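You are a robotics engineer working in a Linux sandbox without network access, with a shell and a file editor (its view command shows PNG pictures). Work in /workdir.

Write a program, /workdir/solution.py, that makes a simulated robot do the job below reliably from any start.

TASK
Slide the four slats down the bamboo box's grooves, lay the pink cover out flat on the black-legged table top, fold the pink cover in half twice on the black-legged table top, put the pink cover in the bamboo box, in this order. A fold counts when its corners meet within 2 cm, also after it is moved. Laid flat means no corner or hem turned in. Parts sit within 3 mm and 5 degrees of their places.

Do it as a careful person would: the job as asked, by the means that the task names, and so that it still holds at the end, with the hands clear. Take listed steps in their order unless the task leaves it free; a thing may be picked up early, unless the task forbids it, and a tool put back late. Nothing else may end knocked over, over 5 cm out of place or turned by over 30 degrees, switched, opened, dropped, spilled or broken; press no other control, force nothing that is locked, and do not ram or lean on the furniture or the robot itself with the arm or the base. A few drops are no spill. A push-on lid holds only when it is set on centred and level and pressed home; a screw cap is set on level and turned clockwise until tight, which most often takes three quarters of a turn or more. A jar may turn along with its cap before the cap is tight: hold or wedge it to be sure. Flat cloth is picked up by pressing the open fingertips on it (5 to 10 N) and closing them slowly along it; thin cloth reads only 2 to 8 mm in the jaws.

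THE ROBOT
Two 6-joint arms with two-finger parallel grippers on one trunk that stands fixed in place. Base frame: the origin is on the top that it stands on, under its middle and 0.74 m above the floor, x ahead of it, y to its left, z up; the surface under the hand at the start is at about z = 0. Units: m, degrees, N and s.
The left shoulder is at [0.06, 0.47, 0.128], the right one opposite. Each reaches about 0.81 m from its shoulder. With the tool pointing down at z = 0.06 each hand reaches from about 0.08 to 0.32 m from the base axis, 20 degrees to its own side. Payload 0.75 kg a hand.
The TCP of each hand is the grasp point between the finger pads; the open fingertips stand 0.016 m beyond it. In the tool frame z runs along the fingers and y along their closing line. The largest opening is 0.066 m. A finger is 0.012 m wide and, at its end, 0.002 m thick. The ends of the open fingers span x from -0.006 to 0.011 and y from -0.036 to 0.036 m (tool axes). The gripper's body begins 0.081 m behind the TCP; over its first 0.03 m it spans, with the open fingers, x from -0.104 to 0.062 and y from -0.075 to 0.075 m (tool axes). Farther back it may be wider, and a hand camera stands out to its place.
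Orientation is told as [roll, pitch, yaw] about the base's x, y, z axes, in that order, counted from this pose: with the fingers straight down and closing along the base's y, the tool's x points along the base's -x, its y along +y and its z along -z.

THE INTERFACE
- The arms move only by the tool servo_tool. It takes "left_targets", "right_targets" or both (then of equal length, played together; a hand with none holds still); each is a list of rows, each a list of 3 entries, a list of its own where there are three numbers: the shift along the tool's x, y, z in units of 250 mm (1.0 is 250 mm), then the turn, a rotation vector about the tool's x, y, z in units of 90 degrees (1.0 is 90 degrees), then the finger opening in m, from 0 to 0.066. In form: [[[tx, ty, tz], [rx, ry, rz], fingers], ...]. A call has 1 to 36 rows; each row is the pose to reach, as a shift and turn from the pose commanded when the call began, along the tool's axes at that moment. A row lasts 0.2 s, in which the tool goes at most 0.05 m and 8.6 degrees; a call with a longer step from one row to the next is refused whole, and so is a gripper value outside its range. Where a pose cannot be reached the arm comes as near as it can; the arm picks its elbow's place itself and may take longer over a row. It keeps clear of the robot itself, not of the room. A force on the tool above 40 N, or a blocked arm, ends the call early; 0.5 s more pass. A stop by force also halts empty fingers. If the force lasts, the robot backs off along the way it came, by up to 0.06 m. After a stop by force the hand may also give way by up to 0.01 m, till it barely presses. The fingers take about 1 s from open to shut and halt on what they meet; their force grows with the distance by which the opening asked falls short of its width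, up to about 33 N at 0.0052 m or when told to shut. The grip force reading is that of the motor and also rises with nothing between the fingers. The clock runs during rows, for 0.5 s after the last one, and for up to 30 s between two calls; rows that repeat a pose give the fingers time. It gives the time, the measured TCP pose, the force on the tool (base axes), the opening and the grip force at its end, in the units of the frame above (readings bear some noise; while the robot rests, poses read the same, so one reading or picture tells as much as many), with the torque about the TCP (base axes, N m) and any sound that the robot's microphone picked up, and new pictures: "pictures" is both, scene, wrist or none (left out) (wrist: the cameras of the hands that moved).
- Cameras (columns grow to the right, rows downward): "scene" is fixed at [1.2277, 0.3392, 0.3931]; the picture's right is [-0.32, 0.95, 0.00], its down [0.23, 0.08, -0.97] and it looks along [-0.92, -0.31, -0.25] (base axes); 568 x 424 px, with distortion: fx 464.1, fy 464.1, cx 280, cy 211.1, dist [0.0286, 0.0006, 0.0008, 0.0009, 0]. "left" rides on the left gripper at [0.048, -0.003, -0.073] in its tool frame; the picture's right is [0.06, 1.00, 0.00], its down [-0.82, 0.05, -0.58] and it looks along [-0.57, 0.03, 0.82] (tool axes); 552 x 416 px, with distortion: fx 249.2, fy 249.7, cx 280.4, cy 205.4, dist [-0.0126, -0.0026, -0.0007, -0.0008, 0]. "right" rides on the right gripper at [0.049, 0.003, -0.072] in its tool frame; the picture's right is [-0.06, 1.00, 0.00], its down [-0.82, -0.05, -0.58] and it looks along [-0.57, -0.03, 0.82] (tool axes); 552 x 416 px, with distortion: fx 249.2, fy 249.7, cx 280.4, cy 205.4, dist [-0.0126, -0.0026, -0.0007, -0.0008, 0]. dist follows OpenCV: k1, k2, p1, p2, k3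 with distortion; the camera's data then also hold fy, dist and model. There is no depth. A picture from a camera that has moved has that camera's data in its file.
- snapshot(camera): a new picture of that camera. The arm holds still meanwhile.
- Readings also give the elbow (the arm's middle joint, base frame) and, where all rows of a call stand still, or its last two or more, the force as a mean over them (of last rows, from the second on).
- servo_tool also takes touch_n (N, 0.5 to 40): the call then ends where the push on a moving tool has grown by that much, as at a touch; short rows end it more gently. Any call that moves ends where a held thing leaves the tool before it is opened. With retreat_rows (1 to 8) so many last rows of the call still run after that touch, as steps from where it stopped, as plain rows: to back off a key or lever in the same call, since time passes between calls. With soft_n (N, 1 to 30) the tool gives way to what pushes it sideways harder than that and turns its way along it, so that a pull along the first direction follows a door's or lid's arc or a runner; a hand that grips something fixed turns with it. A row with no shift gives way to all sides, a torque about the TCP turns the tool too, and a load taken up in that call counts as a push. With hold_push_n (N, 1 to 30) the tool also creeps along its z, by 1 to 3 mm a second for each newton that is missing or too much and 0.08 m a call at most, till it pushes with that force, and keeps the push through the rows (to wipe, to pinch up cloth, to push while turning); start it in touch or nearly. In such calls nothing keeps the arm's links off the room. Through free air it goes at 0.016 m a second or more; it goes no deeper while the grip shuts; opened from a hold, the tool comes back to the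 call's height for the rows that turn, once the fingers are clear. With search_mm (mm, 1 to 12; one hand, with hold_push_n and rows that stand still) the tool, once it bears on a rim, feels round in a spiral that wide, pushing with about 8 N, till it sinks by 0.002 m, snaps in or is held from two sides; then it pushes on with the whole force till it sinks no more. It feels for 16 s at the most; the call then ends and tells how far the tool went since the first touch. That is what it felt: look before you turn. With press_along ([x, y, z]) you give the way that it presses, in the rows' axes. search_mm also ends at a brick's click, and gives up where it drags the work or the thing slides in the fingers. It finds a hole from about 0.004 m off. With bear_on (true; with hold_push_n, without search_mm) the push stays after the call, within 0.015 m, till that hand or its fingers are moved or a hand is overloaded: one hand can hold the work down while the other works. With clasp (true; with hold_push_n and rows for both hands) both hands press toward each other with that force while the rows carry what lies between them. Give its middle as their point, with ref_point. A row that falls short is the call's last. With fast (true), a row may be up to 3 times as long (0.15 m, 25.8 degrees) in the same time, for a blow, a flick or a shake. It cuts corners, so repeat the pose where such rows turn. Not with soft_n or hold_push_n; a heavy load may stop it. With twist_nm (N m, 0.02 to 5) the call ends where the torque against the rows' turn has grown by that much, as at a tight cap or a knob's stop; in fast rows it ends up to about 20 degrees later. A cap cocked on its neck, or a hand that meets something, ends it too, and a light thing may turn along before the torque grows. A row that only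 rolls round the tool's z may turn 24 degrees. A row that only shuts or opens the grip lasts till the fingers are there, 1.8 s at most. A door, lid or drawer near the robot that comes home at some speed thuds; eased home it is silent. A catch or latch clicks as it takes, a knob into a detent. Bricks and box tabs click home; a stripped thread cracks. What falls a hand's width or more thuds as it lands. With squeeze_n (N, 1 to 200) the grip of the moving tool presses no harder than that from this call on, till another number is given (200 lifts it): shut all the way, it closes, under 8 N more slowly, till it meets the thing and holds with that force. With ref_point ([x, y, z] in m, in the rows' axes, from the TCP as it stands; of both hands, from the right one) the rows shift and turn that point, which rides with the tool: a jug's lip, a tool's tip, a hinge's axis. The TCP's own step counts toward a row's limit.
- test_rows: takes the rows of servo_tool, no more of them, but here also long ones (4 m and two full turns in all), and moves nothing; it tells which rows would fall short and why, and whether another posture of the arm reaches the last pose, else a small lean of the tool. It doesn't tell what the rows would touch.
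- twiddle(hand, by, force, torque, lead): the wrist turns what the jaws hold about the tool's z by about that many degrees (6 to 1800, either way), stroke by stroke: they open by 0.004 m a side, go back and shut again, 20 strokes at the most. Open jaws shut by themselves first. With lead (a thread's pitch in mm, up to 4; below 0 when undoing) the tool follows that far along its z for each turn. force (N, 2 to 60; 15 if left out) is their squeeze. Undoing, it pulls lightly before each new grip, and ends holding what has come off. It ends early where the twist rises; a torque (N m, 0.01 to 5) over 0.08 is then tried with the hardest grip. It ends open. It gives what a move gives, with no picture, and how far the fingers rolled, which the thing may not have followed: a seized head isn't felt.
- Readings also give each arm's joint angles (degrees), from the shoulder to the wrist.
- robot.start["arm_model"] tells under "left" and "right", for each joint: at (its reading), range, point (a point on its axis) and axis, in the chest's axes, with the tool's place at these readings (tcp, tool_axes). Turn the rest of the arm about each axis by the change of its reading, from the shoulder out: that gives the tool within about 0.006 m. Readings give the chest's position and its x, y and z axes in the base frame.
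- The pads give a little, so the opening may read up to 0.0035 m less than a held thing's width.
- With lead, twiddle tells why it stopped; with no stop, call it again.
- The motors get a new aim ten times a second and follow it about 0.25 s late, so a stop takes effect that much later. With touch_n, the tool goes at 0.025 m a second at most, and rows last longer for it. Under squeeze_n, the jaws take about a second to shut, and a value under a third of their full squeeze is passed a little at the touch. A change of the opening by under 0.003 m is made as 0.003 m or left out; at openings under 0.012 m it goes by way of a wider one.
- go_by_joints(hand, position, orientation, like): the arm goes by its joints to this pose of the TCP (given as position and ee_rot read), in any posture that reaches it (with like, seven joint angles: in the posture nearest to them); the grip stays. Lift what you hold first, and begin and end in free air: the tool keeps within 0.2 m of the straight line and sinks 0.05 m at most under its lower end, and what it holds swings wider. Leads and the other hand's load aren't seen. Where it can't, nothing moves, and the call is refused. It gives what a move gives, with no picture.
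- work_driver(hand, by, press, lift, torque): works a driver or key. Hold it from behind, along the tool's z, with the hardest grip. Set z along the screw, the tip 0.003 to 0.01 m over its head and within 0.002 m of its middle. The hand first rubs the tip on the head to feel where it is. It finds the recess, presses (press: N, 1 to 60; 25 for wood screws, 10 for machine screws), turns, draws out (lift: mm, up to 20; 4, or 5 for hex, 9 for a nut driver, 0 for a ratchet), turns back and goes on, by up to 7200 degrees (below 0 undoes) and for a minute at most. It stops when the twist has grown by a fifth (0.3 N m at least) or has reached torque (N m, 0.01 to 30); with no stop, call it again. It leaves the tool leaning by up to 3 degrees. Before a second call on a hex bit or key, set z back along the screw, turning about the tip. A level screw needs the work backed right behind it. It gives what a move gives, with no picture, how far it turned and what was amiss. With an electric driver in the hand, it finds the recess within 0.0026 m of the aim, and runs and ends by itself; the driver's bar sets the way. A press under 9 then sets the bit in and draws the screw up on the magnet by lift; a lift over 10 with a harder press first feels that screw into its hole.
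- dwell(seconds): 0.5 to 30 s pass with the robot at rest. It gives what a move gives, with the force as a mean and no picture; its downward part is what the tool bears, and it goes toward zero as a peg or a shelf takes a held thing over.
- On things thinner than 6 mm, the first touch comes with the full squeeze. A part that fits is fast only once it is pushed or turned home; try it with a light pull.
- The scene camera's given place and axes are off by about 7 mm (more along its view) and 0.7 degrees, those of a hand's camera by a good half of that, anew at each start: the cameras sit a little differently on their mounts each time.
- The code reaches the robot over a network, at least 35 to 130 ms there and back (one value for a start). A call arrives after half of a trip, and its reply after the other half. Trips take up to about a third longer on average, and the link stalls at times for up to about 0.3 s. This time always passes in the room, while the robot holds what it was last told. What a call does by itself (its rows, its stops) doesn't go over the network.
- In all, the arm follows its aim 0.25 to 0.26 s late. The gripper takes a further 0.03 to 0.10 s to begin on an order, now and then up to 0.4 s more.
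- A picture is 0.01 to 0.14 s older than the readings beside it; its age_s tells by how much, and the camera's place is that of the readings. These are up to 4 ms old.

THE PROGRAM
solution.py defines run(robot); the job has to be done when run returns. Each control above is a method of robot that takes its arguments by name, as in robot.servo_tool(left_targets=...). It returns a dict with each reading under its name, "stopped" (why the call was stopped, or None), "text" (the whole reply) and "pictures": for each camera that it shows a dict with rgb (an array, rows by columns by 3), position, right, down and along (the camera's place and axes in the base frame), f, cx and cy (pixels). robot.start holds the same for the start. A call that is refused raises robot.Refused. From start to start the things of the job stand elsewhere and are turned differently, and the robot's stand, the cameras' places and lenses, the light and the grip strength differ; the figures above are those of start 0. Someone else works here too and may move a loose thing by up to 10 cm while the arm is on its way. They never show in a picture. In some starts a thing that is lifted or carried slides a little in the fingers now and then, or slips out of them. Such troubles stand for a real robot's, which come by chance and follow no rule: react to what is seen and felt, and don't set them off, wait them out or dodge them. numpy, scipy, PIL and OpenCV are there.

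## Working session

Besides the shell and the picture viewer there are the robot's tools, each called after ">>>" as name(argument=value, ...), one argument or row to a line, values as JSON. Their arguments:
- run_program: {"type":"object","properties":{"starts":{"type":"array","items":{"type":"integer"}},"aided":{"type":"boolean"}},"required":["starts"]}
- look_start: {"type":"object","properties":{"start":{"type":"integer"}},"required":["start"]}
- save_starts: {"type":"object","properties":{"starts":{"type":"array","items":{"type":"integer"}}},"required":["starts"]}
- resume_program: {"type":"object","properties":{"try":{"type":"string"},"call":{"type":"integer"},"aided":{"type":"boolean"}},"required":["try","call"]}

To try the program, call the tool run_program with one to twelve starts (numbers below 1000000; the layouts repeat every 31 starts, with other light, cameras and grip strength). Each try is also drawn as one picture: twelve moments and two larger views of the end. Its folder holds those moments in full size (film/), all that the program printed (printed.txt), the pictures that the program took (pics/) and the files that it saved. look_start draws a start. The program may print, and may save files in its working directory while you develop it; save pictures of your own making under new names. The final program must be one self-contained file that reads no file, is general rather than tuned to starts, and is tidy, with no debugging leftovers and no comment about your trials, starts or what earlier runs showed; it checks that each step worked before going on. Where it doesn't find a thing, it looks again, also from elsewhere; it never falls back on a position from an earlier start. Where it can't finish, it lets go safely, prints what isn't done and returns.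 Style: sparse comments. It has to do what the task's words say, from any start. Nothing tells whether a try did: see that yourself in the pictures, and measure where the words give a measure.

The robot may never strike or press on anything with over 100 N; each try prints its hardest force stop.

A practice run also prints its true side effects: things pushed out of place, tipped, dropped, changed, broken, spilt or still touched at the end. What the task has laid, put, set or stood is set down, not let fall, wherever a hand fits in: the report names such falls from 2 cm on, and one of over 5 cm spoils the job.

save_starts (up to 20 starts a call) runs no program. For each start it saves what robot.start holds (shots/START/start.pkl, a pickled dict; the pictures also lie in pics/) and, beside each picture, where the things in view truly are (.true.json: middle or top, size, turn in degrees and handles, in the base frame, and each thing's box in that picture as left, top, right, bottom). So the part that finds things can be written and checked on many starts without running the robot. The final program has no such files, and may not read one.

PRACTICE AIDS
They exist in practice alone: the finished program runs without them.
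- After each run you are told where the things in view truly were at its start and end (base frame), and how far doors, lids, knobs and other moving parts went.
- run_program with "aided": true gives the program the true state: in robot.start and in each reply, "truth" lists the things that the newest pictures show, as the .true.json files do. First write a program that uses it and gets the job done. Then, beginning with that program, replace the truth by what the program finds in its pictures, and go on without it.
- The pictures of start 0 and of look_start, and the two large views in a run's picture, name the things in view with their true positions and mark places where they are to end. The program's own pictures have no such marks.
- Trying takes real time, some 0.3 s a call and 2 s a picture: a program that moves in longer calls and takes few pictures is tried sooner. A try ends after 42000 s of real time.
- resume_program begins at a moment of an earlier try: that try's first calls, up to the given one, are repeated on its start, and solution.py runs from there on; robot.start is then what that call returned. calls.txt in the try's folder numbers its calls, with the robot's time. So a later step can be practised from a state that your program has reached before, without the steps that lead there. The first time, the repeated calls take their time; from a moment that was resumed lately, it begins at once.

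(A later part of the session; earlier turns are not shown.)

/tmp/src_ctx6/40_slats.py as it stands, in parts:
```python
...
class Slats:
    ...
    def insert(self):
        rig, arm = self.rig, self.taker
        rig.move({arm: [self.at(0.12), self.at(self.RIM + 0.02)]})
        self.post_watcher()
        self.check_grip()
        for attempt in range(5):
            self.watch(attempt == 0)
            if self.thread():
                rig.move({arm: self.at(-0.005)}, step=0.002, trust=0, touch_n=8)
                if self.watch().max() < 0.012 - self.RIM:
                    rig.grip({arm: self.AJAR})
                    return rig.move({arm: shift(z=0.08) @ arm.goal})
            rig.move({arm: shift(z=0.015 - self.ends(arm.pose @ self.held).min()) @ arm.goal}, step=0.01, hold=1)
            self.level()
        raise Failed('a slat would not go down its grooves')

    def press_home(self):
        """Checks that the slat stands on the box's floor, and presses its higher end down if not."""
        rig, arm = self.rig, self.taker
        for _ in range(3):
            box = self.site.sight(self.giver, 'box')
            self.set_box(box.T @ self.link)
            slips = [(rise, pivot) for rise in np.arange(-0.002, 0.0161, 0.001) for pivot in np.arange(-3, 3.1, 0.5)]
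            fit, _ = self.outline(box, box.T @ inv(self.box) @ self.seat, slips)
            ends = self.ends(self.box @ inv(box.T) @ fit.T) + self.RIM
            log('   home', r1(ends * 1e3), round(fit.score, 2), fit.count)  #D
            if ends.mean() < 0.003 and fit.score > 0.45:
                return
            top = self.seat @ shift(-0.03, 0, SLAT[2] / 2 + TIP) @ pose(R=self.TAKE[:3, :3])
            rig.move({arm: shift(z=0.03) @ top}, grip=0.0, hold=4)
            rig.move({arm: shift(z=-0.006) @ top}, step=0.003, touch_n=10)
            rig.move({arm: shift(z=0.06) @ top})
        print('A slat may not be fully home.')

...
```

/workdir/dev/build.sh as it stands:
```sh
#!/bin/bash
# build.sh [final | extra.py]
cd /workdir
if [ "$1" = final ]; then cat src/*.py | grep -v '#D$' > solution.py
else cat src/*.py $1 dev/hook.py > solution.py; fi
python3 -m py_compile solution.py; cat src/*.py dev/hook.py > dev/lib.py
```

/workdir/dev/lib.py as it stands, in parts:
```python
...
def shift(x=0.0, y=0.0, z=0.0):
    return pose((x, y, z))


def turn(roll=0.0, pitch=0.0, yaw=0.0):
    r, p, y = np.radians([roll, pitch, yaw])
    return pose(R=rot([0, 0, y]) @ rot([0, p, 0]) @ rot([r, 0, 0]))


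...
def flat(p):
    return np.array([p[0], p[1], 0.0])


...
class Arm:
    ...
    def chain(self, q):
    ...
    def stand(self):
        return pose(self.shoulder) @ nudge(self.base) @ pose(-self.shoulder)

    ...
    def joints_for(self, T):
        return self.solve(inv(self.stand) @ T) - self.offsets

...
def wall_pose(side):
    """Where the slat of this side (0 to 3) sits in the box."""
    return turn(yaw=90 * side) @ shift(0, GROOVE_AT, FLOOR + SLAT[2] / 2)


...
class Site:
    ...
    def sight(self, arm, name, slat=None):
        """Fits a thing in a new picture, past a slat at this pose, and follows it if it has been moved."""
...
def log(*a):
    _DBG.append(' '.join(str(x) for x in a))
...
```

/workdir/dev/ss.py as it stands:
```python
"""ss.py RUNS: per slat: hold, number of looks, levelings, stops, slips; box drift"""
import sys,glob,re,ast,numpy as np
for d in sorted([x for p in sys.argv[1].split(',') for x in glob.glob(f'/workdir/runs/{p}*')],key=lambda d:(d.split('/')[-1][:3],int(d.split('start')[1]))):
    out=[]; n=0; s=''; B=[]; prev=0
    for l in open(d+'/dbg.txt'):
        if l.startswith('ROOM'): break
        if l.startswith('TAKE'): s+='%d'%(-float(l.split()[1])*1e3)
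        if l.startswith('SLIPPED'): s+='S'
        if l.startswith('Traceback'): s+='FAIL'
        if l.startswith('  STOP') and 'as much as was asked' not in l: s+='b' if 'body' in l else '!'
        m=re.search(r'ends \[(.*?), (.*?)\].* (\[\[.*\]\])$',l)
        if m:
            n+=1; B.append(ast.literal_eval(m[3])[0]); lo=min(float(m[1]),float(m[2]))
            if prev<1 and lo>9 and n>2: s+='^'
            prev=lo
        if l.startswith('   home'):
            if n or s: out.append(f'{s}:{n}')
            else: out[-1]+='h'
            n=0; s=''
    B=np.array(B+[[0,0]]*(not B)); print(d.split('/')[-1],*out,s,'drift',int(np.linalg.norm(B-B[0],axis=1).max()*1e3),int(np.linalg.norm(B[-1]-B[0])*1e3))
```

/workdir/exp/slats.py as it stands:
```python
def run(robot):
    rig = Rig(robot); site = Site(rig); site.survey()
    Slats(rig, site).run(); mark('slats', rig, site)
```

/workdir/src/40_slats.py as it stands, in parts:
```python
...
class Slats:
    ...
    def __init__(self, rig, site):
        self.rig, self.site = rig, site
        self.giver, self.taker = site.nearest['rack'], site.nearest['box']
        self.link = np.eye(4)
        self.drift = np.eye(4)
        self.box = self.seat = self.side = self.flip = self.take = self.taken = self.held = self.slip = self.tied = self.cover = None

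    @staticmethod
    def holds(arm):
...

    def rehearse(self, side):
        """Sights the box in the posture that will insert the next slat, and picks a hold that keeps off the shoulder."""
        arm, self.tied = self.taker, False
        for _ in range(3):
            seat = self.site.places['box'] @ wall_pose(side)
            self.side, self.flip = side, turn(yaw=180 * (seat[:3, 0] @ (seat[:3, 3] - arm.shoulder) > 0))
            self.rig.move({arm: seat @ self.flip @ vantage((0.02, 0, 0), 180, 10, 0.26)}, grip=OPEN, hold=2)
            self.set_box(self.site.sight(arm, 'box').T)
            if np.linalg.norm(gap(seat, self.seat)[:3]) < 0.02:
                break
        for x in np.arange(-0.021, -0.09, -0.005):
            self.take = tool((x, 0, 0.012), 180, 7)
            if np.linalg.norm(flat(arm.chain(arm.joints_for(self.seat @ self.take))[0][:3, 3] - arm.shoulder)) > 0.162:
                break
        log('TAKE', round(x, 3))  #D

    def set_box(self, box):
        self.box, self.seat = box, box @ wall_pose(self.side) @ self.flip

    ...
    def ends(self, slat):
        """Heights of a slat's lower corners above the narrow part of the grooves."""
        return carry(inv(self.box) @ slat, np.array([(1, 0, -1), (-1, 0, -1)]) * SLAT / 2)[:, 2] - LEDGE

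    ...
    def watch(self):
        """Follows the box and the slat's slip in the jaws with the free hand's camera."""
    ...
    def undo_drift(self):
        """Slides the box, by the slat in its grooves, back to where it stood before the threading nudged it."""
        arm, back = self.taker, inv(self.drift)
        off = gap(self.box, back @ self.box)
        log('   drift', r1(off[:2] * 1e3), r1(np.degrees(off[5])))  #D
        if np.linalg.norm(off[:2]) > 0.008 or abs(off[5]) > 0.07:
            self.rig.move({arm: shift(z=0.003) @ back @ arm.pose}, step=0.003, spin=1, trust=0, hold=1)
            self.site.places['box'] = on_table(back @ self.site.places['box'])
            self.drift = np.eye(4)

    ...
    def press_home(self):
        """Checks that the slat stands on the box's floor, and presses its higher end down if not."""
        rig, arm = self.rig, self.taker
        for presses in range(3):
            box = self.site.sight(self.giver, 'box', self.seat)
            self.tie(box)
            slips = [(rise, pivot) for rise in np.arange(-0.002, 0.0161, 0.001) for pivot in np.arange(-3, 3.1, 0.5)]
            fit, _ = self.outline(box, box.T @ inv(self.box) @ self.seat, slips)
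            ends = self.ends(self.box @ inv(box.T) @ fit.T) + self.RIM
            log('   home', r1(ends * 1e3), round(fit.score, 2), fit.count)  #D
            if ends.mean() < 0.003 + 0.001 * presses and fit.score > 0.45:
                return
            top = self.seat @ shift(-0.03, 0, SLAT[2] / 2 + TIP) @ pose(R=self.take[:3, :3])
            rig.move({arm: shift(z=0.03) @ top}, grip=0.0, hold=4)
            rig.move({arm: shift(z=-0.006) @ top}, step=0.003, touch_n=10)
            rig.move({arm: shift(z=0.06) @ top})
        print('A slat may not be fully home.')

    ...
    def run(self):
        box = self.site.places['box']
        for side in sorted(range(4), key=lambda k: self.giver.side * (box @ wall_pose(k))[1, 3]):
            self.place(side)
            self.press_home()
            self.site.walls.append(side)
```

```bash
cd /workdir && cp old/src_ctx11a/40_slats.py src/40_slats.py && python3 - <<'E'
import sys; sys.path.insert(0,'dev'); from ed import sub
sub('40_slats.py',
("""    def rehearse(self, side):
""",'''    def facing(self, seat):
        """The turn that points a seat's x toward the inserting arm."""
        return turn(yaw=180 * (seat[:3, 0] @ (seat[:3, 3] - self.taker.shoulder) > 0))

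    def cramped(self, box):
        """Whether the inserting hand would come too near its own shoulder at some side of the box."""
        arm, seats = self.taker, [box @ wall_pose(k) for k in range(4)]
        hands = [arm.chain(arm.joints_for(seat @ self.facing(seat) @ self.TAKE))[0] for seat in seats]
        return min(np.linalg.norm(flat(T[:3, 3] - arm.shoulder)) for T in hands) < 0.163

    def rehearse(self, side):
'''),
("side, turn(yaw=180 * (seat[:3, 0] @ (seat[:3, 3] - arm.shoulder) > 0))","side, self.facing(seat)"),
('''"""Slides the box, by the slat in its grooves, back to where it stood before the threading nudged it."""''',
 '''"""Slides the box, by the slat in its grooves, to where it is meant to stand."""'''),
("""            self.drift = np.eye(4)

    def insert""","""            self.drift = np.eye(4)
            self.set_box(back @ self.box)

    def insert"""),
("""                if self.watch().max() < 0.012 - self.RIM:
""","""                if self.watch().max() < (0.019 if rig.stopped == 'out of reach' else 0.012) - self.RIM:
"""),
("""        for _ in range(3):
            box = self.site.sight(self.giver, 'box', self.seat)""","""        for presses in range(3):
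            box = self.site.sight(self.giver, 'box', self.seat)"""),
("if ends.mean() < 0.003 and fit.score > 0.45:","if ends.mean() < 0.003 + 0.001 * presses and fit.score > 0.45:"),
("""        box = self.site.places['box']
        for side in sorted""","""        box = self.site.places['box']
        self.drift = shift(-next((x for x in np.arange(0, 0.03, 0.005) if not self.cramped(shift(x) @ box)), 0.03))
        log('TAKE', round(self.drift[0, 3], 3))  #D
        for side in sorted"""))
E
dev/build.sh exp/slats.py
```

```text
(no output)
```

>>> run_program(
  starts=[51,55,69,61,70,71,72,73,74,75,76,77],
  aided=true,
)

```text
start 51: the program ran to its end; ended at 428 s after 224 calls; force stops 0; side effects: none; picture: runs/063_start51/film.png
truly, at the start (base frame, m): side slat middle [0.305, 0.356, 0.034], turned 5.0 degrees; side slat middle [0.31, 0.307, 0.034], turned 5.0 degrees; side slat middle [0.314, 0.257, 0.034], turned 5.0 degrees; side slat middle [0.319, 0.207, 0.034], turned 5.0 degrees; pink cover middle [0.355, -0.059, 0.021], its own corners [[0.281, 0.054, 0.04], [0.318, -0.106, 0.003], [0.369, -0.193, 0.003], [0.449, 0.079, 0.01]], 32% lying open; black-legged table top top [0.29, -0.05, 0.0], turned -90.0 degrees; bamboo box top [0.305, -0.4, 0.009], turned 0.0 degrees; bamboo box middle [0.305, -0.4, 0.031], turned -90.0 degrees; yellow t-shirt middle [0.594, -0.5, 0.035], its own corners (two of the hem, then the upper outer ends) [[0.513, -0.495, 0.002], [0.589, -0.477, 0.001], [0.61, -0.598, 0.001], [0.533, -0.427, 0.003]], the middle of its top edge [0.686, -0.552, 0.002], 17% lying open; slat insert middle [0.312, 0.282, 0.012], turned -85.0 degrees
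truly, at the end (base frame, m): side slat middle [0.323, -0.277, 0.035], turned -180.0 degrees; side slat middle [0.198, -0.403, 0.035], turned -90.0 degrees; side slat middle [0.448, -0.402, 0.035], turned -90.0 degrees; side slat middle [0.324, -0.527, 0.035], turned -180.0 degrees; pink cover middle [0.355, -0.059, 0.021], its own corners [[0.281, 0.054, 0.04], [0.318, -0.106, 0.003], [0.369, -0.193, 0.003], [0.449, 0.079, 0.01]], 32% lying open; bamboo box top [0.323, -0.402, 0.009], turned 0.0 degrees; bamboo box middle [0.323, -0.402, 0.031], turned -90.0 degrees; yellow t-shirt middle [0.594, -0.5, 0.035], its own corners (two of the hem, then the upper outer ends) [[0.513, -0.495, 0.002], [0.589, -0.477, 0.001], [0.61, -0.598, 0.001], [0.533, -0.427, 0.003]], the middle of its top edge [0.686, -0.552, 0.002], 17% lying open

start 55: the program ran to its end; ended at 392 s after 209 calls; force stops 0; side effects: none; picture: runs/063_start55/film.png
truly, at the start (base frame, m): side slat middle [0.321, 0.336, 0.034], turned 6.0 degrees; side slat middle [0.325, 0.286, 0.034], turned 6.0 degrees; side slat middle [0.33, 0.237, 0.034], turned 6.0 degrees; side slat middle [0.335, 0.187, 0.034], turned 6.0 degrees; pink cover middle [0.355, -0.059, 0.021], its own corners [[0.281, 0.054, 0.04], [0.318, -0.106, 0.003], [0.369, -0.193, 0.003], [0.449, 0.079, 0.01]], 32% lying open; black-legged table top top [0.29, -0.05, 0.0], turned -90.0 degrees; bamboo box top [0.305, -0.4, 0.009], turned 0.0 degrees; bamboo box middle [0.305, -0.4, 0.031], turned -90.0 degrees; yellow t-shirt middle [0.594, -0.5, 0.035], its own corners (two of the hem, then the upper outer ends) [[0.513, -0.495, 0.002], [0.589, -0.477, 0.001], [0.61, -0.598, 0.001], [0.533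, -0.427, 0.003]], the middle of its top edge [0.686, -0.552, 0.002], 17% lying open; slat insert middle [0.328, 0.262, 0.012], turned -84.0 degrees
truly, at the end (base frame, m): side slat middle [0.319, -0.275, 0.035], turned -179.0 degrees; side slat middle [0.445, -0.398, 0.035], turned -89.0 degrees; side slat middle [0.196, -0.401, 0.035], turned -89.0 degrees; side slat middle [0.323, -0.525, 0.035], turned -179.0 degrees; pink cover middle [0.355, -0.059, 0.021], its own corners [[0.281, 0.054, 0.04], [0.318, -0.106, 0.003], [0.369, -0.193, 0.003], [0.449, 0.079, 0.01]], 32% lying open; bamboo box top [0.321, -0.4, 0.009], turned 1.0 degrees; bamboo box middle [0.321, -0.4, 0.031], turned -89.0 degrees; yellow t-shirt middle [0.594, -0.5, 0.035], its own corners (two of the hem, then the upper outer ends) [[0.513, -0.495, 0.002], [0.589, -0.477, 0.001], [0.61, -0.598, 0.001], [0.533, -0.427, 0.003]], the middle of its top edge [0.686, -0.552, 0.002], 17% lying open; slat insert middle [0.328, 0.262, 0.012], turned -84.0 degrees

start 69: the program ran to its end; ended at 394 s after 220 calls; force stops 0; side effects: none; picture: runs/063_start69/film.png
truly, at the start (base frame, m): side slat middle [0.324, 0.357, 0.034], turned -5.0 degrees; side slat middle [0.32, 0.308, 0.034], turned -5.0 degrees; side slat middle [0.316, 0.258, 0.034], turned -5.0 degrees; side slat middle [0.312, 0.208, 0.034], turned -5.0 degrees; pink cover middle [0.355, -0.059, 0.021], its own corners [[0.281, 0.054, 0.04], [0.318, -0.106, 0.003], [0.369, -0.193, 0.003], [0.449, 0.079, 0.01]], 32% lying open; black-legged table top top [0.29, -0.05, 0.0], turned -90.0 degrees; bamboo box top [0.305, -0.4, 0.009], turned 0.0 degrees; bamboo box middle [0.305, -0.4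, 0.031], turned -90.0 degrees; yellow t-shirt middle [0.594, -0.5, 0.035], its own corners (two of the hem, then the upper outer ends) [[0.513, -0.495, 0.002], [0.589, -0.477, 0.001], [0.61, -0.598, 0.001], [0.533, -0.427, 0.003]], the middle of its top edge [0.686, -0.552, 0.002], 17% lying open; slat insert middle [0.318, 0.283, 0.012], turned -95.0 degrees
truly, at the end (base frame, m): side slat middle [0.321, -0.272, 0.035], turned -180.0 degrees; side slat middle [0.196, -0.397, 0.035], turned -90.0 degrees; side slat middle [0.446, -0.396, 0.035], turned -90.0 degrees; side slat middle [0.322, -0.522, 0.035], turned 180.0 degrees; pink cover middle [0.355, -0.059, 0.021], its own corners [[0.281, 0.054, 0.04], [0.318, -0.106, 0.003], [0.369, -0.193, 0.003], [0.449, 0.079, 0.01]], 32% lying open; bamboo box top [0.321, -0.397, 0.009], turned 0.0 degrees; bamboo box middle [0.321, -0.397, 0.031], turned -90.0 degrees; yellow t-shirt middle [0.594, -0.5, 0.035], its own corners (two of the hem, then the upper outer ends) [[0.513, -0.495, 0.002], [0.589, -0.477, 0.001], [0.61, -0.598, 0.001], [0.533, -0.427, 0.003]], the middle of its top edge [0.686, -0.552, 0.002], 17% lying open; panel insert middle [0.23, -0.345, -0.228], turned -90.0 degrees

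start 61: the program ran to its end; ended at 432 s after 222 calls; force stops 0; side effects: none; picture: runs/063_start61/film.png
truly, at the start (base frame, m): side slat middle [0.307, 0.341, 0.034], turned 20.0 degrees; side slat middle [0.325, 0.295, 0.034], turned 20.0 degrees; side slat middle [0.342, 0.248, 0.034], turned 20.0 degrees; side slat middle [0.359, 0.201, 0.034], turned 20.0 degrees; pink cover middle [0.355, -0.059, 0.021], its own corners [[0.281, 0.054, 0.04], [0.318, -0.106, 0.003], [0.369, -0.193, 0.003], [0.449, 0.079, 0.01]], 32% lying open; bamboo box top [0.305, -0.4, 0.009], turned 0.0 degrees; bamboo box middle [0.305, -0.4, 0.031], turned -90.0 degrees; slat insert middle [0.333, 0.271, 0.012], turned -70.0 degrees; yellow t-shirt middle [0.594, -0.5, 0.035], its own corners (two of the hem, then the upper outer ends) [[0.513, -0.495, 0.002], [0.589, -0.477, 0.001], [0.61, -0.598, 0.001], [0.533, -0.427, 0.003]], the middle of its top edge [0.686, -0.552, 0.002], 17% lying open
truly, at the end (base frame, m): side slat middle [0.319, -0.277, 0.035], turned -178.0 degrees; side slat middle [0.448, -0.398, 0.035], turned -88.0 degrees; side slat middle [0.197, -0.405, 0.035], turned -88.0 degrees; side slat middle [0.326, -0.527, 0.035], turned -179.0 degrees; pink cover middle [0.355, -0.059, 0.021], its own corners [[0.281, 0.054, 0.04], [0.318, -0.106, 0.003], [0.369, -0.193, 0.003], [0.449, 0.079, 0.01]], 32% lying open; bamboo box top [0.322, -0.402, 0.009], turned 2.0 degrees; bamboo box middle [0.322, -0.402, 0.031], turned -88.0 degrees; yellow t-shirt middle [0.594, -0.5, 0.035], its own corners (two of the hem, then the upper outer ends) [[0.513, -0.495, 0.002], [0.589, -0.477, 0.001], [0.61, -0.598, 0.001], [0.533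, -0.427, 0.003]], the middle of its top edge [0.686, -0.552, 0.002], 17% lying open

start 70: the program ran to its end; ended at 416 s after 226 calls; force stops 0; side effects: none; picture: runs/063_start70/film.png
truly, at the start (base frame, m): side slat middle [0.313, 0.353, 0.034], turned 14.0 degrees; side slat middle [0.325, 0.304, 0.034], turned 14.0 degrees; side slat middle [0.336, 0.256, 0.034], turned 14.0 degrees; side slat middle [0.348, 0.207, 0.034], turned 14.0 degrees; pink cover middle [0.355, -0.059, 0.021], its own corners [[0.281, 0.054, 0.04], [0.318, -0.106, 0.003], [0.369, -0.193, 0.003], [0.449, 0.079, 0.01]], 32% lying open; black-legged table top top [0.29, -0.05, 0.0], turned -90.0 degrees; bamboo box top [0.305, -0.4, 0.009], turned 0.0 degrees; bamboo box middle [0.305, -0.4, 0.031], turned -90.0 degrees; yellow t-shirt middle [0.594, -0.5, 0.035], its own corners (two of the hem, then the upper outer ends) [[0.513, -0.495, 0.002], [0.589, -0.477, 0.001], [0.61, -0.598, 0.001], [0.533, -0.427, 0.003]], the middle of its top edge [0.686, -0.552, 0.002], 17% lying open; slat insert middle [0.331, 0.28, 0.012], turned -76.0 degrees
truly, at the end (base frame, m): side slat middle [0.321, -0.277, 0.035], turned -179.0 degrees; side slat middle [0.197, -0.403, 0.035], turned -89.0 degrees; side slat middle [0.448, -0.4, 0.035], turned -89.0 degrees; side slat middle [0.325, -0.527, 0.035], turned -179.0 degrees; pink cover middle [0.355, -0.059, 0.021], its own corners [[0.281, 0.054, 0.04], [0.318, -0.106, 0.003], [0.369, -0.193, 0.003], [0.449, 0.079, 0.01]], 32% lying open; bamboo box top [0.323, -0.401, 0.009], turned 1.0 degrees; bamboo box middle [0.323, -0.401, 0.031], turned -89.0 degrees; yellow t-shirt middle [0.594,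 -0.5, 0.035], its own corners (two of the hem, then the upper outer ends) [[0.513, -0.495, 0.002], [0.589, -0.477, 0.001], [0.61, -0.598, 0.001], [0.533, -0.427, 0.003]], the middle of its top edge [0.686, -0.552, 0.002], 17% lying open

start 71: the program ran to its end; ended at 377 s after 211 calls; force stops 0; side effects: none; picture: runs/063_start71/film.png
truly, at the start (base frame, m): side slat middle [0.268, 0.339, 0.034], turned 24.0 degrees; side slat middle [0.289, 0.293, 0.034], turned 24.0 degrees; side slat middle [0.309, 0.248, 0.034], turned 24.0 degrees; side slat middle [0.33, 0.202, 0.034], turned 24.0 degrees; pink cover middle [0.355, -0.059, 0.021], its own corners [[0.281, 0.054, 0.04], [0.318, -0.106, 0.003], [0.369, -0.193, 0.003], [0.449, 0.079, 0.01]], 32% lying open; bamboo box top [0.305, -0.4, 0.009], turned 0.0 degrees; bamboo box middle [0.305, -0.4, 0.031], turned -90.0 degrees; slat insert middle [0.299, 0.271, 0.012], turned -66.0 degrees; yellow t-shirt middle [0.594, -0.5, 0.035], its own corners (two of the hem, then the upper outer ends) [[0.513, -0.495, 0.002], [0.589, -0.477, 0.001], [0.61, -0.598, 0.001], [0.533, -0.427, 0.003]], the middle of its top edge [0.686, -0.552, 0.002], 17% lying open
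truly, at the end (base frame, m): side slat middle [0.312, -0.277, 0.035], turned -179.0 degrees; side slat middle [0.19, -0.404, 0.035], turned -89.0 degrees; side slat middle [0.44, -0.4, 0.035], turned -89.0 degrees; side slat middle [0.318, -0.527, 0.035], turned -179.0 degrees; pink cover middle [0.355, -0.059, 0.021], its own corners [[0.281, 0.054, 0.04], [0.318, -0.106, 0.003], [0.369, -0.193, 0.003], [0.449, 0.079, 0.01]], 32% lying open; bamboo box top [0.315, -0.402, 0.009], turned 1.0 degrees; bamboo box middle [0.315, -0.402, 0.031], turned -89.0 degrees; yellow t-shirt middle [0.594, -0.5, 0.035], its own corners (two of the hem, then the upper outer ends) [[0.513, -0.495, 0.002], [0.589, -0.477, 0.001], [0.61, -0.598, 0.001], [0.533, -0.427, 0.003]], the middle of its top edge [0.686, -0.552, 0.002], 17% lying open

start 72: the program ran to its end; ended at 401 s after 221 calls; force stops 0; side effects: none; picture: runs/063_start72/film.png
truly, at the start (base frame, m): side slat middle [0.313, 0.337, 0.034], turned 11.0 degrees; side slat middle [0.322, 0.288, 0.034], turned 11.0 degrees; side slat middle [0.331, 0.239, 0.034], turned 11.0 degrees; side slat middle [0.34, 0.19, 0.034], turned 11.0 degrees; pink cover middle [0.355, -0.059, 0.021], its own corners [[0.281, 0.054, 0.04], [0.318, -0.106, 0.003], [0.369, -0.193, 0.003], [0.449, 0.079, 0.01]], 32% lying open; black-legged table top top [0.29, -0.05, 0.0], turned -90.0 degrees; bamboo box top [0.305, -0.4, 0.009], turned 0.0 degrees; bamboo box middle [0.305, -0.4, 0.031], turned -90.0 degrees; yellow t-shirt middle [0.594, -0.5, 0.035], its own corners (two of the hem, then the upper outer ends) [[0.513, -0.495, 0.002], [0.589, -0.477, 0.001], [0.61, -0.598, 0.001], [0.533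, -0.427, 0.003]], the middle of its top edge [0.686, -0.552, 0.002], 17% lying open; slat insert middle [0.327, 0.263, 0.012], turned -79.0 degrees
truly, at the end (base frame, m): side slat middle [0.319, -0.273, 0.035], turned -179.0 degrees; side slat middle [0.197, -0.4, 0.035], turned -89.0 degrees; side slat middle [0.448, -0.395, 0.035], turned -89.0 degrees; side slat middle [0.325, -0.523, 0.035], turned -179.0 degrees; pink cover middle [0.355, -0.059, 0.021], its own corners [[0.281, 0.054, 0.04], [0.318, -0.106, 0.003], [0.369, -0.193, 0.003], [0.449, 0.079, 0.01]], 32% lying open; bamboo box top [0.322, -0.398, 0.009], turned 1.0 degrees; bamboo box middle [0.322, -0.398, 0.031], turned -89.0 degrees; yellow t-shirt middle [0.594, -0.5, 0.035], its own corners (two of the hem, then the upper outer ends) [[0.513, -0.495, 0.002], [0.589, -0.477, 0.001], [0.61, -0.598, 0.001], [0.533, -0.427, 0.003]], the middle of its top edge [0.686, -0.552, 0.002], 17% lying open; slat insert middle [0.327, 0.263, 0.012], turned -79.0 degrees

start 73: the program ran to its end; ended at 423 s after 239 calls; force stops 0; side effects: none; picture: runs/063_start73/film.png
truly, at the start (base frame, m): side slat middle [0.304, 0.341, 0.034], turned -3.0 degrees; side slat middle [0.302, 0.291, 0.034], turned -3.0 degrees; side slat middle [0.299, 0.241, 0.034], turned -3.0 degrees; side slat middle [0.296, 0.191, 0.034], turned -3.0 degrees; pink cover middle [0.355, -0.059, 0.021], its own corners [[0.281, 0.054, 0.04], [0.318, -0.106, 0.003], [0.369, -0.193, 0.003], [0.449, 0.079, 0.01]], 32% lying open; bamboo box top [0.305, -0.4, 0.009], turned 0.0 degrees; slat insert middle [0.3, 0.266, 0.012], turned -93.0 degrees; bamboo box middle [0.305, -0.4, 0.031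], turned -90.0 degrees; yellow t-shirt middle [0.594, -0.5, 0.035], its own corners (two of the hem, then the upper outer ends) [[0.513, -0.495, 0.002], [0.589, -0.477, 0.001], [0.61, -0.598, 0.001], [0.533, -0.427, 0.003]], the middle of its top edge [0.686, -0.552, 0.002], 17% lying open
truly, at the end (base frame, m): side slat middle [0.322, -0.283, 0.035], turned -178.0 degrees; side slat middle [0.2, -0.412, 0.035], turned -88.0 degrees; side slat middle [0.451, -0.403, 0.035], turned -88.0 degrees; side slat middle [0.33, -0.533, 0.035], turned -178.0 degrees; pink cover middle [0.355, -0.059, 0.021], its own corners [[0.281, 0.054, 0.04], [0.318, -0.106, 0.003], [0.369, -0.193, 0.003], [0.449, 0.079, 0.01]], 32% lying open; bamboo box top [0.326, -0.408, 0.009], turned 2.0 degrees; bamboo box middle [0.326, -0.408, 0.031], turned -88.0 degrees; yellow t-shirt middle [0.594, -0.5, 0.035], its own corners (two of the hem, then the upper outer ends) [[0.513, -0.495, 0.002], [0.589, -0.477, 0.001], [0.61, -0.598, 0.001], [0.533, -0.427, 0.003]], the middle of its top edge [0.686, -0.552, 0.002], 17% lying open; slat insert middle [0.3, 0.267, 0.012], turned -93.0 degrees

start 74: the program ran to its end; ended at 450 s after 235 calls; force stops 0; side effects: none; picture: runs/063_start74/film.png
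truly, at the start (base frame, m): side slat middle [0.354, 0.337, 0.034], turned 8.0 degrees; side slat middle [0.361, 0.288, 0.034], turned 8.0 degrees; side slat middle [0.368, 0.238, 0.034], turned 8.0 degrees; side slat middle [0.375, 0.189, 0.034], turned 8.0 degrees; pink cover middle [0.355, -0.059, 0.021], its own corners [[0.281, 0.054, 0.04], [0.318, -0.106, 0.003], [0.369, -0.193, 0.003], [0.449, 0.079, 0.01]], 32% lying open; bamboo box top [0.305, -0.4, 0.009], turned 0.0 degrees; bamboo box middle [0.305, -0.4, 0.031], turned -90.0 degrees; yellow t-shirt middle [0.594, -0.5, 0.035], its own corners (two of the hem, then the upper outer ends) [[0.513, -0.495, 0.002], [0.589, -0.477, 0.001], [0.61, -0.598, 0.001], [0.533, -0.427, 0.003]], the middle of its top edge [0.686, -0.552, 0.002], 17% lying open; slat insert middle [0.364, 0.263, 0.012], turned -82.0 degrees
truly, at the end (base frame, m): side slat middle [0.314, -0.277, 0.035], turned -179.0 degrees; side slat middle [0.192, -0.404, 0.035], turned -89.0 degrees; side slat middle [0.442, -0.4, 0.035], turned -89.0 degrees; side slat middle [0.32, -0.527, 0.035], turned -179.0 degrees; pink cover middle [0.355, -0.059, 0.021], its own corners [[0.281, 0.054, 0.04], [0.318, -0.106, 0.003], [0.369, -0.193, 0.003], [0.449, 0.079, 0.01]], 32% lying open; bamboo box top [0.317, -0.402, 0.009], turned 1.0 degrees; bamboo box middle [0.317, -0.402, 0.031], turned -89.0 degrees; yellow t-shirt middle [0.594, -0.5, 0.035], its own corners (two of the hem, then the upper outer ends) [[0.513, -0.495, 0.002], [0.589, -0.477, 0.001], [0.61, -0.598, 0.001], [0.533, -0.427, 0.003]], the middle of its top edge [0.686, -0.552, 0.002], 17% lying open; slat insert middle [0.364, 0.264, 0.012], turned -82.0 degrees

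start 75: the program ran to its end; ended at 376 s after 212 calls; force stops 0; side effects: none; picture: runs/063_start75/film.png
truly, at the start (base frame, m): side slat middle [0.368, 0.353, 0.034], turned -1.0 degrees; side slat middle [0.367, 0.303, 0.034], turned -1.0 degrees; side slat middle [0.367, 0.253, 0.034], turned -1.0 degrees; side slat middle [0.366, 0.203, 0.034], turned -1.0 degrees; pink cover middle [0.355, -0.059, 0.021], its own corners [[0.281, 0.054, 0.04], [0.318, -0.106, 0.003], [0.369, -0.193, 0.003], [0.449, 0.079, 0.01]], 32% lying open; bamboo box top [0.305, -0.4, 0.009], turned 0.0 degrees; slat insert middle [0.367, 0.278, 0.012], turned -91.0 degrees; bamboo box middle [0.305, -0.4, 0.031], turned -90.0 degrees; yellow t-shirt middle [0.594, -0.5, 0.035], its own corners (two of the hem, then the upper outer ends) [[0.513, -0.495, 0.002], [0.589, -0.477, 0.001], [0.61, -0.598, 0.001], [0.533, -0.427, 0.003]], the middle of its top edge [0.686, -0.552, 0.002], 17% lying open
truly, at the end (base frame, m): side slat middle [0.32, -0.276, 0.035], turned -179.0 degrees; side slat middle [0.447, -0.399, 0.035], turned -89.0 degrees; side slat middle [0.197, -0.402, 0.035], turned -89.0 degrees; side slat middle [0.324, -0.526, 0.035], turned -180.0 degrees; pink cover middle [0.355, -0.059, 0.021], its own corners [[0.281, 0.054, 0.04], [0.318, -0.106, 0.003], [0.369, -0.193, 0.003], [0.449, 0.079, 0.01]], 32% lying open; bamboo box top [0.322, -0.401, 0.009], turned 1.0 degrees; bamboo box middle [0.322, -0.401, 0.031], turned -89.0 degrees; yellow t-shirt middle [0.594, -0.5, 0.035], its own corners (two of the hem, then the upper outer ends) [[0.513, -0.495, 0.002], [0.589, -0.477, 0.001], [0.61, -0.598, 0.001], [0.533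, -0.427, 0.003]], the middle of its top edge [0.686, -0.552, 0.002], 17% lying open

start 76: the program ran to its end; ended at 489 s after 250 calls; force stops 0; side effects: none; picture: runs/063_start76/film.png
truly, at the start (base frame, m): side slat middle [0.272, 0.335, 0.034], turned 15.0 degrees; side slat middle [0.285, 0.287, 0.034], turned 15.0 degrees; side slat middle [0.297, 0.239, 0.034], turned 15.0 degrees; side slat middle [0.31, 0.19, 0.034], turned 15.0 degrees; pink cover middle [0.355, -0.059, 0.021], its own corners [[0.281, 0.054, 0.04], [0.318, -0.106, 0.003], [0.369, -0.193, 0.003], [0.449, 0.079, 0.01]], 32% lying open; black-legged table top top [0.29, -0.05, 0.0], turned -90.0 degrees; bamboo box top [0.305, -0.4, 0.009], turned 0.0 degrees; slat insert middle [0.291, 0.263, 0.012], turned -75.0 degrees; bamboo box middle [0.305, -0.4, 0.031], turned -90.0 degrees; yellow t-shirt middle [0.594, -0.5, 0.035], its own corners (two of the hem, then the upper outer ends) [[0.513, -0.495, 0.002], [0.589, -0.477, 0.001], [0.61, -0.598, 0.001], [0.533, -0.427, 0.003]], the middle of its top edge [0.686, -0.552, 0.002], 17% lying open
truly, at the end (base frame, m): side slat middle [0.314, -0.276, 0.035], turned -179.0 degrees; side slat middle [0.192, -0.402, 0.035], turned -89.0 degrees; side slat middle [0.442, -0.399, 0.035], turned -89.0 degrees; side slat middle [0.319, -0.526, 0.035], turned -179.0 degrees; pink cover middle [0.355, -0.059, 0.021], its own corners [[0.281, 0.054, 0.04], [0.318, -0.106, 0.003], [0.369, -0.193, 0.003], [0.449, 0.079, 0.01]], 32% lying open; bamboo box top [0.317, -0.401, 0.009], turned 1.0 degrees; bamboo box middle [0.317, -0.401, 0.031], turned -89.0 degrees; yellow t-shirt middle [0.594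, -0.5, 0.035], its own corners (two of the hem, then the upper outer ends) [[0.513, -0.495, 0.002], [0.589, -0.477, 0.001], [0.61, -0.598, 0.001], [0.533, -0.427, 0.003]], the middle of its top edge [0.686, -0.552, 0.002], 17% lying open; slat insert middle [0.291, 0.263, 0.012], turned -75.0 degrees

start 77: the program ran to its end; ended at 390 s after 202 calls; force stops 0; side effects: none; picture: runs/063_start77/film.png
truly, at the start (base frame, m): side slat middle [0.342, 0.339, 0.034], turned -29.0 degrees; side slat middle [0.318, 0.295, 0.034], turned -29.0 degrees; side slat middle [0.294, 0.251, 0.034], turned -29.0 degrees; side slat middle [0.27, 0.207, 0.034], turned -29.0 degrees; pink cover middle [0.355, -0.059, 0.021], its own corners [[0.281, 0.054, 0.04], [0.318, -0.106, 0.003], [0.369, -0.193, 0.003], [0.449, 0.079, 0.01]], 32% lying open; bamboo box top [0.305, -0.4, 0.009], turned 0.0 degrees; bamboo box middle [0.305, -0.4, 0.031], turned -90.0 degrees; yellow t-shirt middle [0.594, -0.5, 0.035], its own corners (two of the hem, then the upper outer ends) [[0.513, -0.495, 0.002], [0.589, -0.477, 0.001], [0.61, -0.598, 0.001], [0.533, -0.427, 0.003]], the middle of its top edge [0.686, -0.552, 0.002], 17% lying open; slat insert middle [0.306, 0.273, 0.012], turned -119.0 degrees
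truly, at the end (base frame, m): side slat middle [0.317, -0.275, 0.035], turned -179.0 degrees; side slat middle [0.192, -0.401, 0.035], turned -89.0 degrees; side slat middle [0.442, -0.399, 0.035], turned -89.0 degrees; side slat middle [0.32, -0.525, 0.035], turned -179.0 degrees; pink cover middle [0.355, -0.059, 0.021], its own corners [[0.281, 0.054, 0.04], [0.318, -0.106, 0.003], [0.369, -0.193, 0.003], [0.449, 0.079, 0.01]], 32% lying open; bamboo box top [0.318, -0.4, 0.009], turned 1.0 degrees; bamboo box middle [0.318, -0.4, 0.031], turned -89.0 degrees; yellow t-shirt middle [0.594, -0.5, 0.035], its own corners (two of the hem, then the upper outer ends) [[0.513, -0.495, 0.002], [0.589, -0.477, 0.001], [0.61, -0.598, 0.001], [0.533, -0.427, 0.003]], the middle of its top edge [0.686, -0.552, 0.002], 17% lying open
```

```bash
cd /workdir; python3 dev/ss.py 063; grep -h "   drift" runs/063_start5*/dbg.txt
```

```text
063_start51 20:9 :9 :6 :10  drift 15 13
063_start55 20:7 :9 :7 :9  drift 18 16
063_start61 20:7 :10 :8 :7  drift 18 17
063_start69 20:7 :8 :8 :9  drift 16 16
063_start70 20:9 :8 :9 :10  drift 28 18
063_start71 15:7 :8 :8 :8  drift 10 10
063_start72 20:8 :9 :9 :8  drift 18 17
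063_start73 25:7 :9 :8 :9  drift 23 22
063_start74 10:8 :8 ^:14 :10  drift 13 12
063_start75 20:7 :7 :6 :9  drift 17 17
063_start76 15:8 ^:17 ^:15 :7  drift 14 12
063_start77 15:8 :8 :8 :7  drift 10 8
   drift [21.8, 1.0] [0.3]
   drift [5.5, -0.6] [-1.3]
   drift [6.9, 1.4] [-2.4]
   drift [8.3, 4.4] [-2.2]
   drift [21.6, 1.4] [0.5]
   drift [9.1, 3.6] [-2.5]
   drift [2.5, 1.0] [-0.3]
   drift [4.3, -0.4] [-0.5]
```

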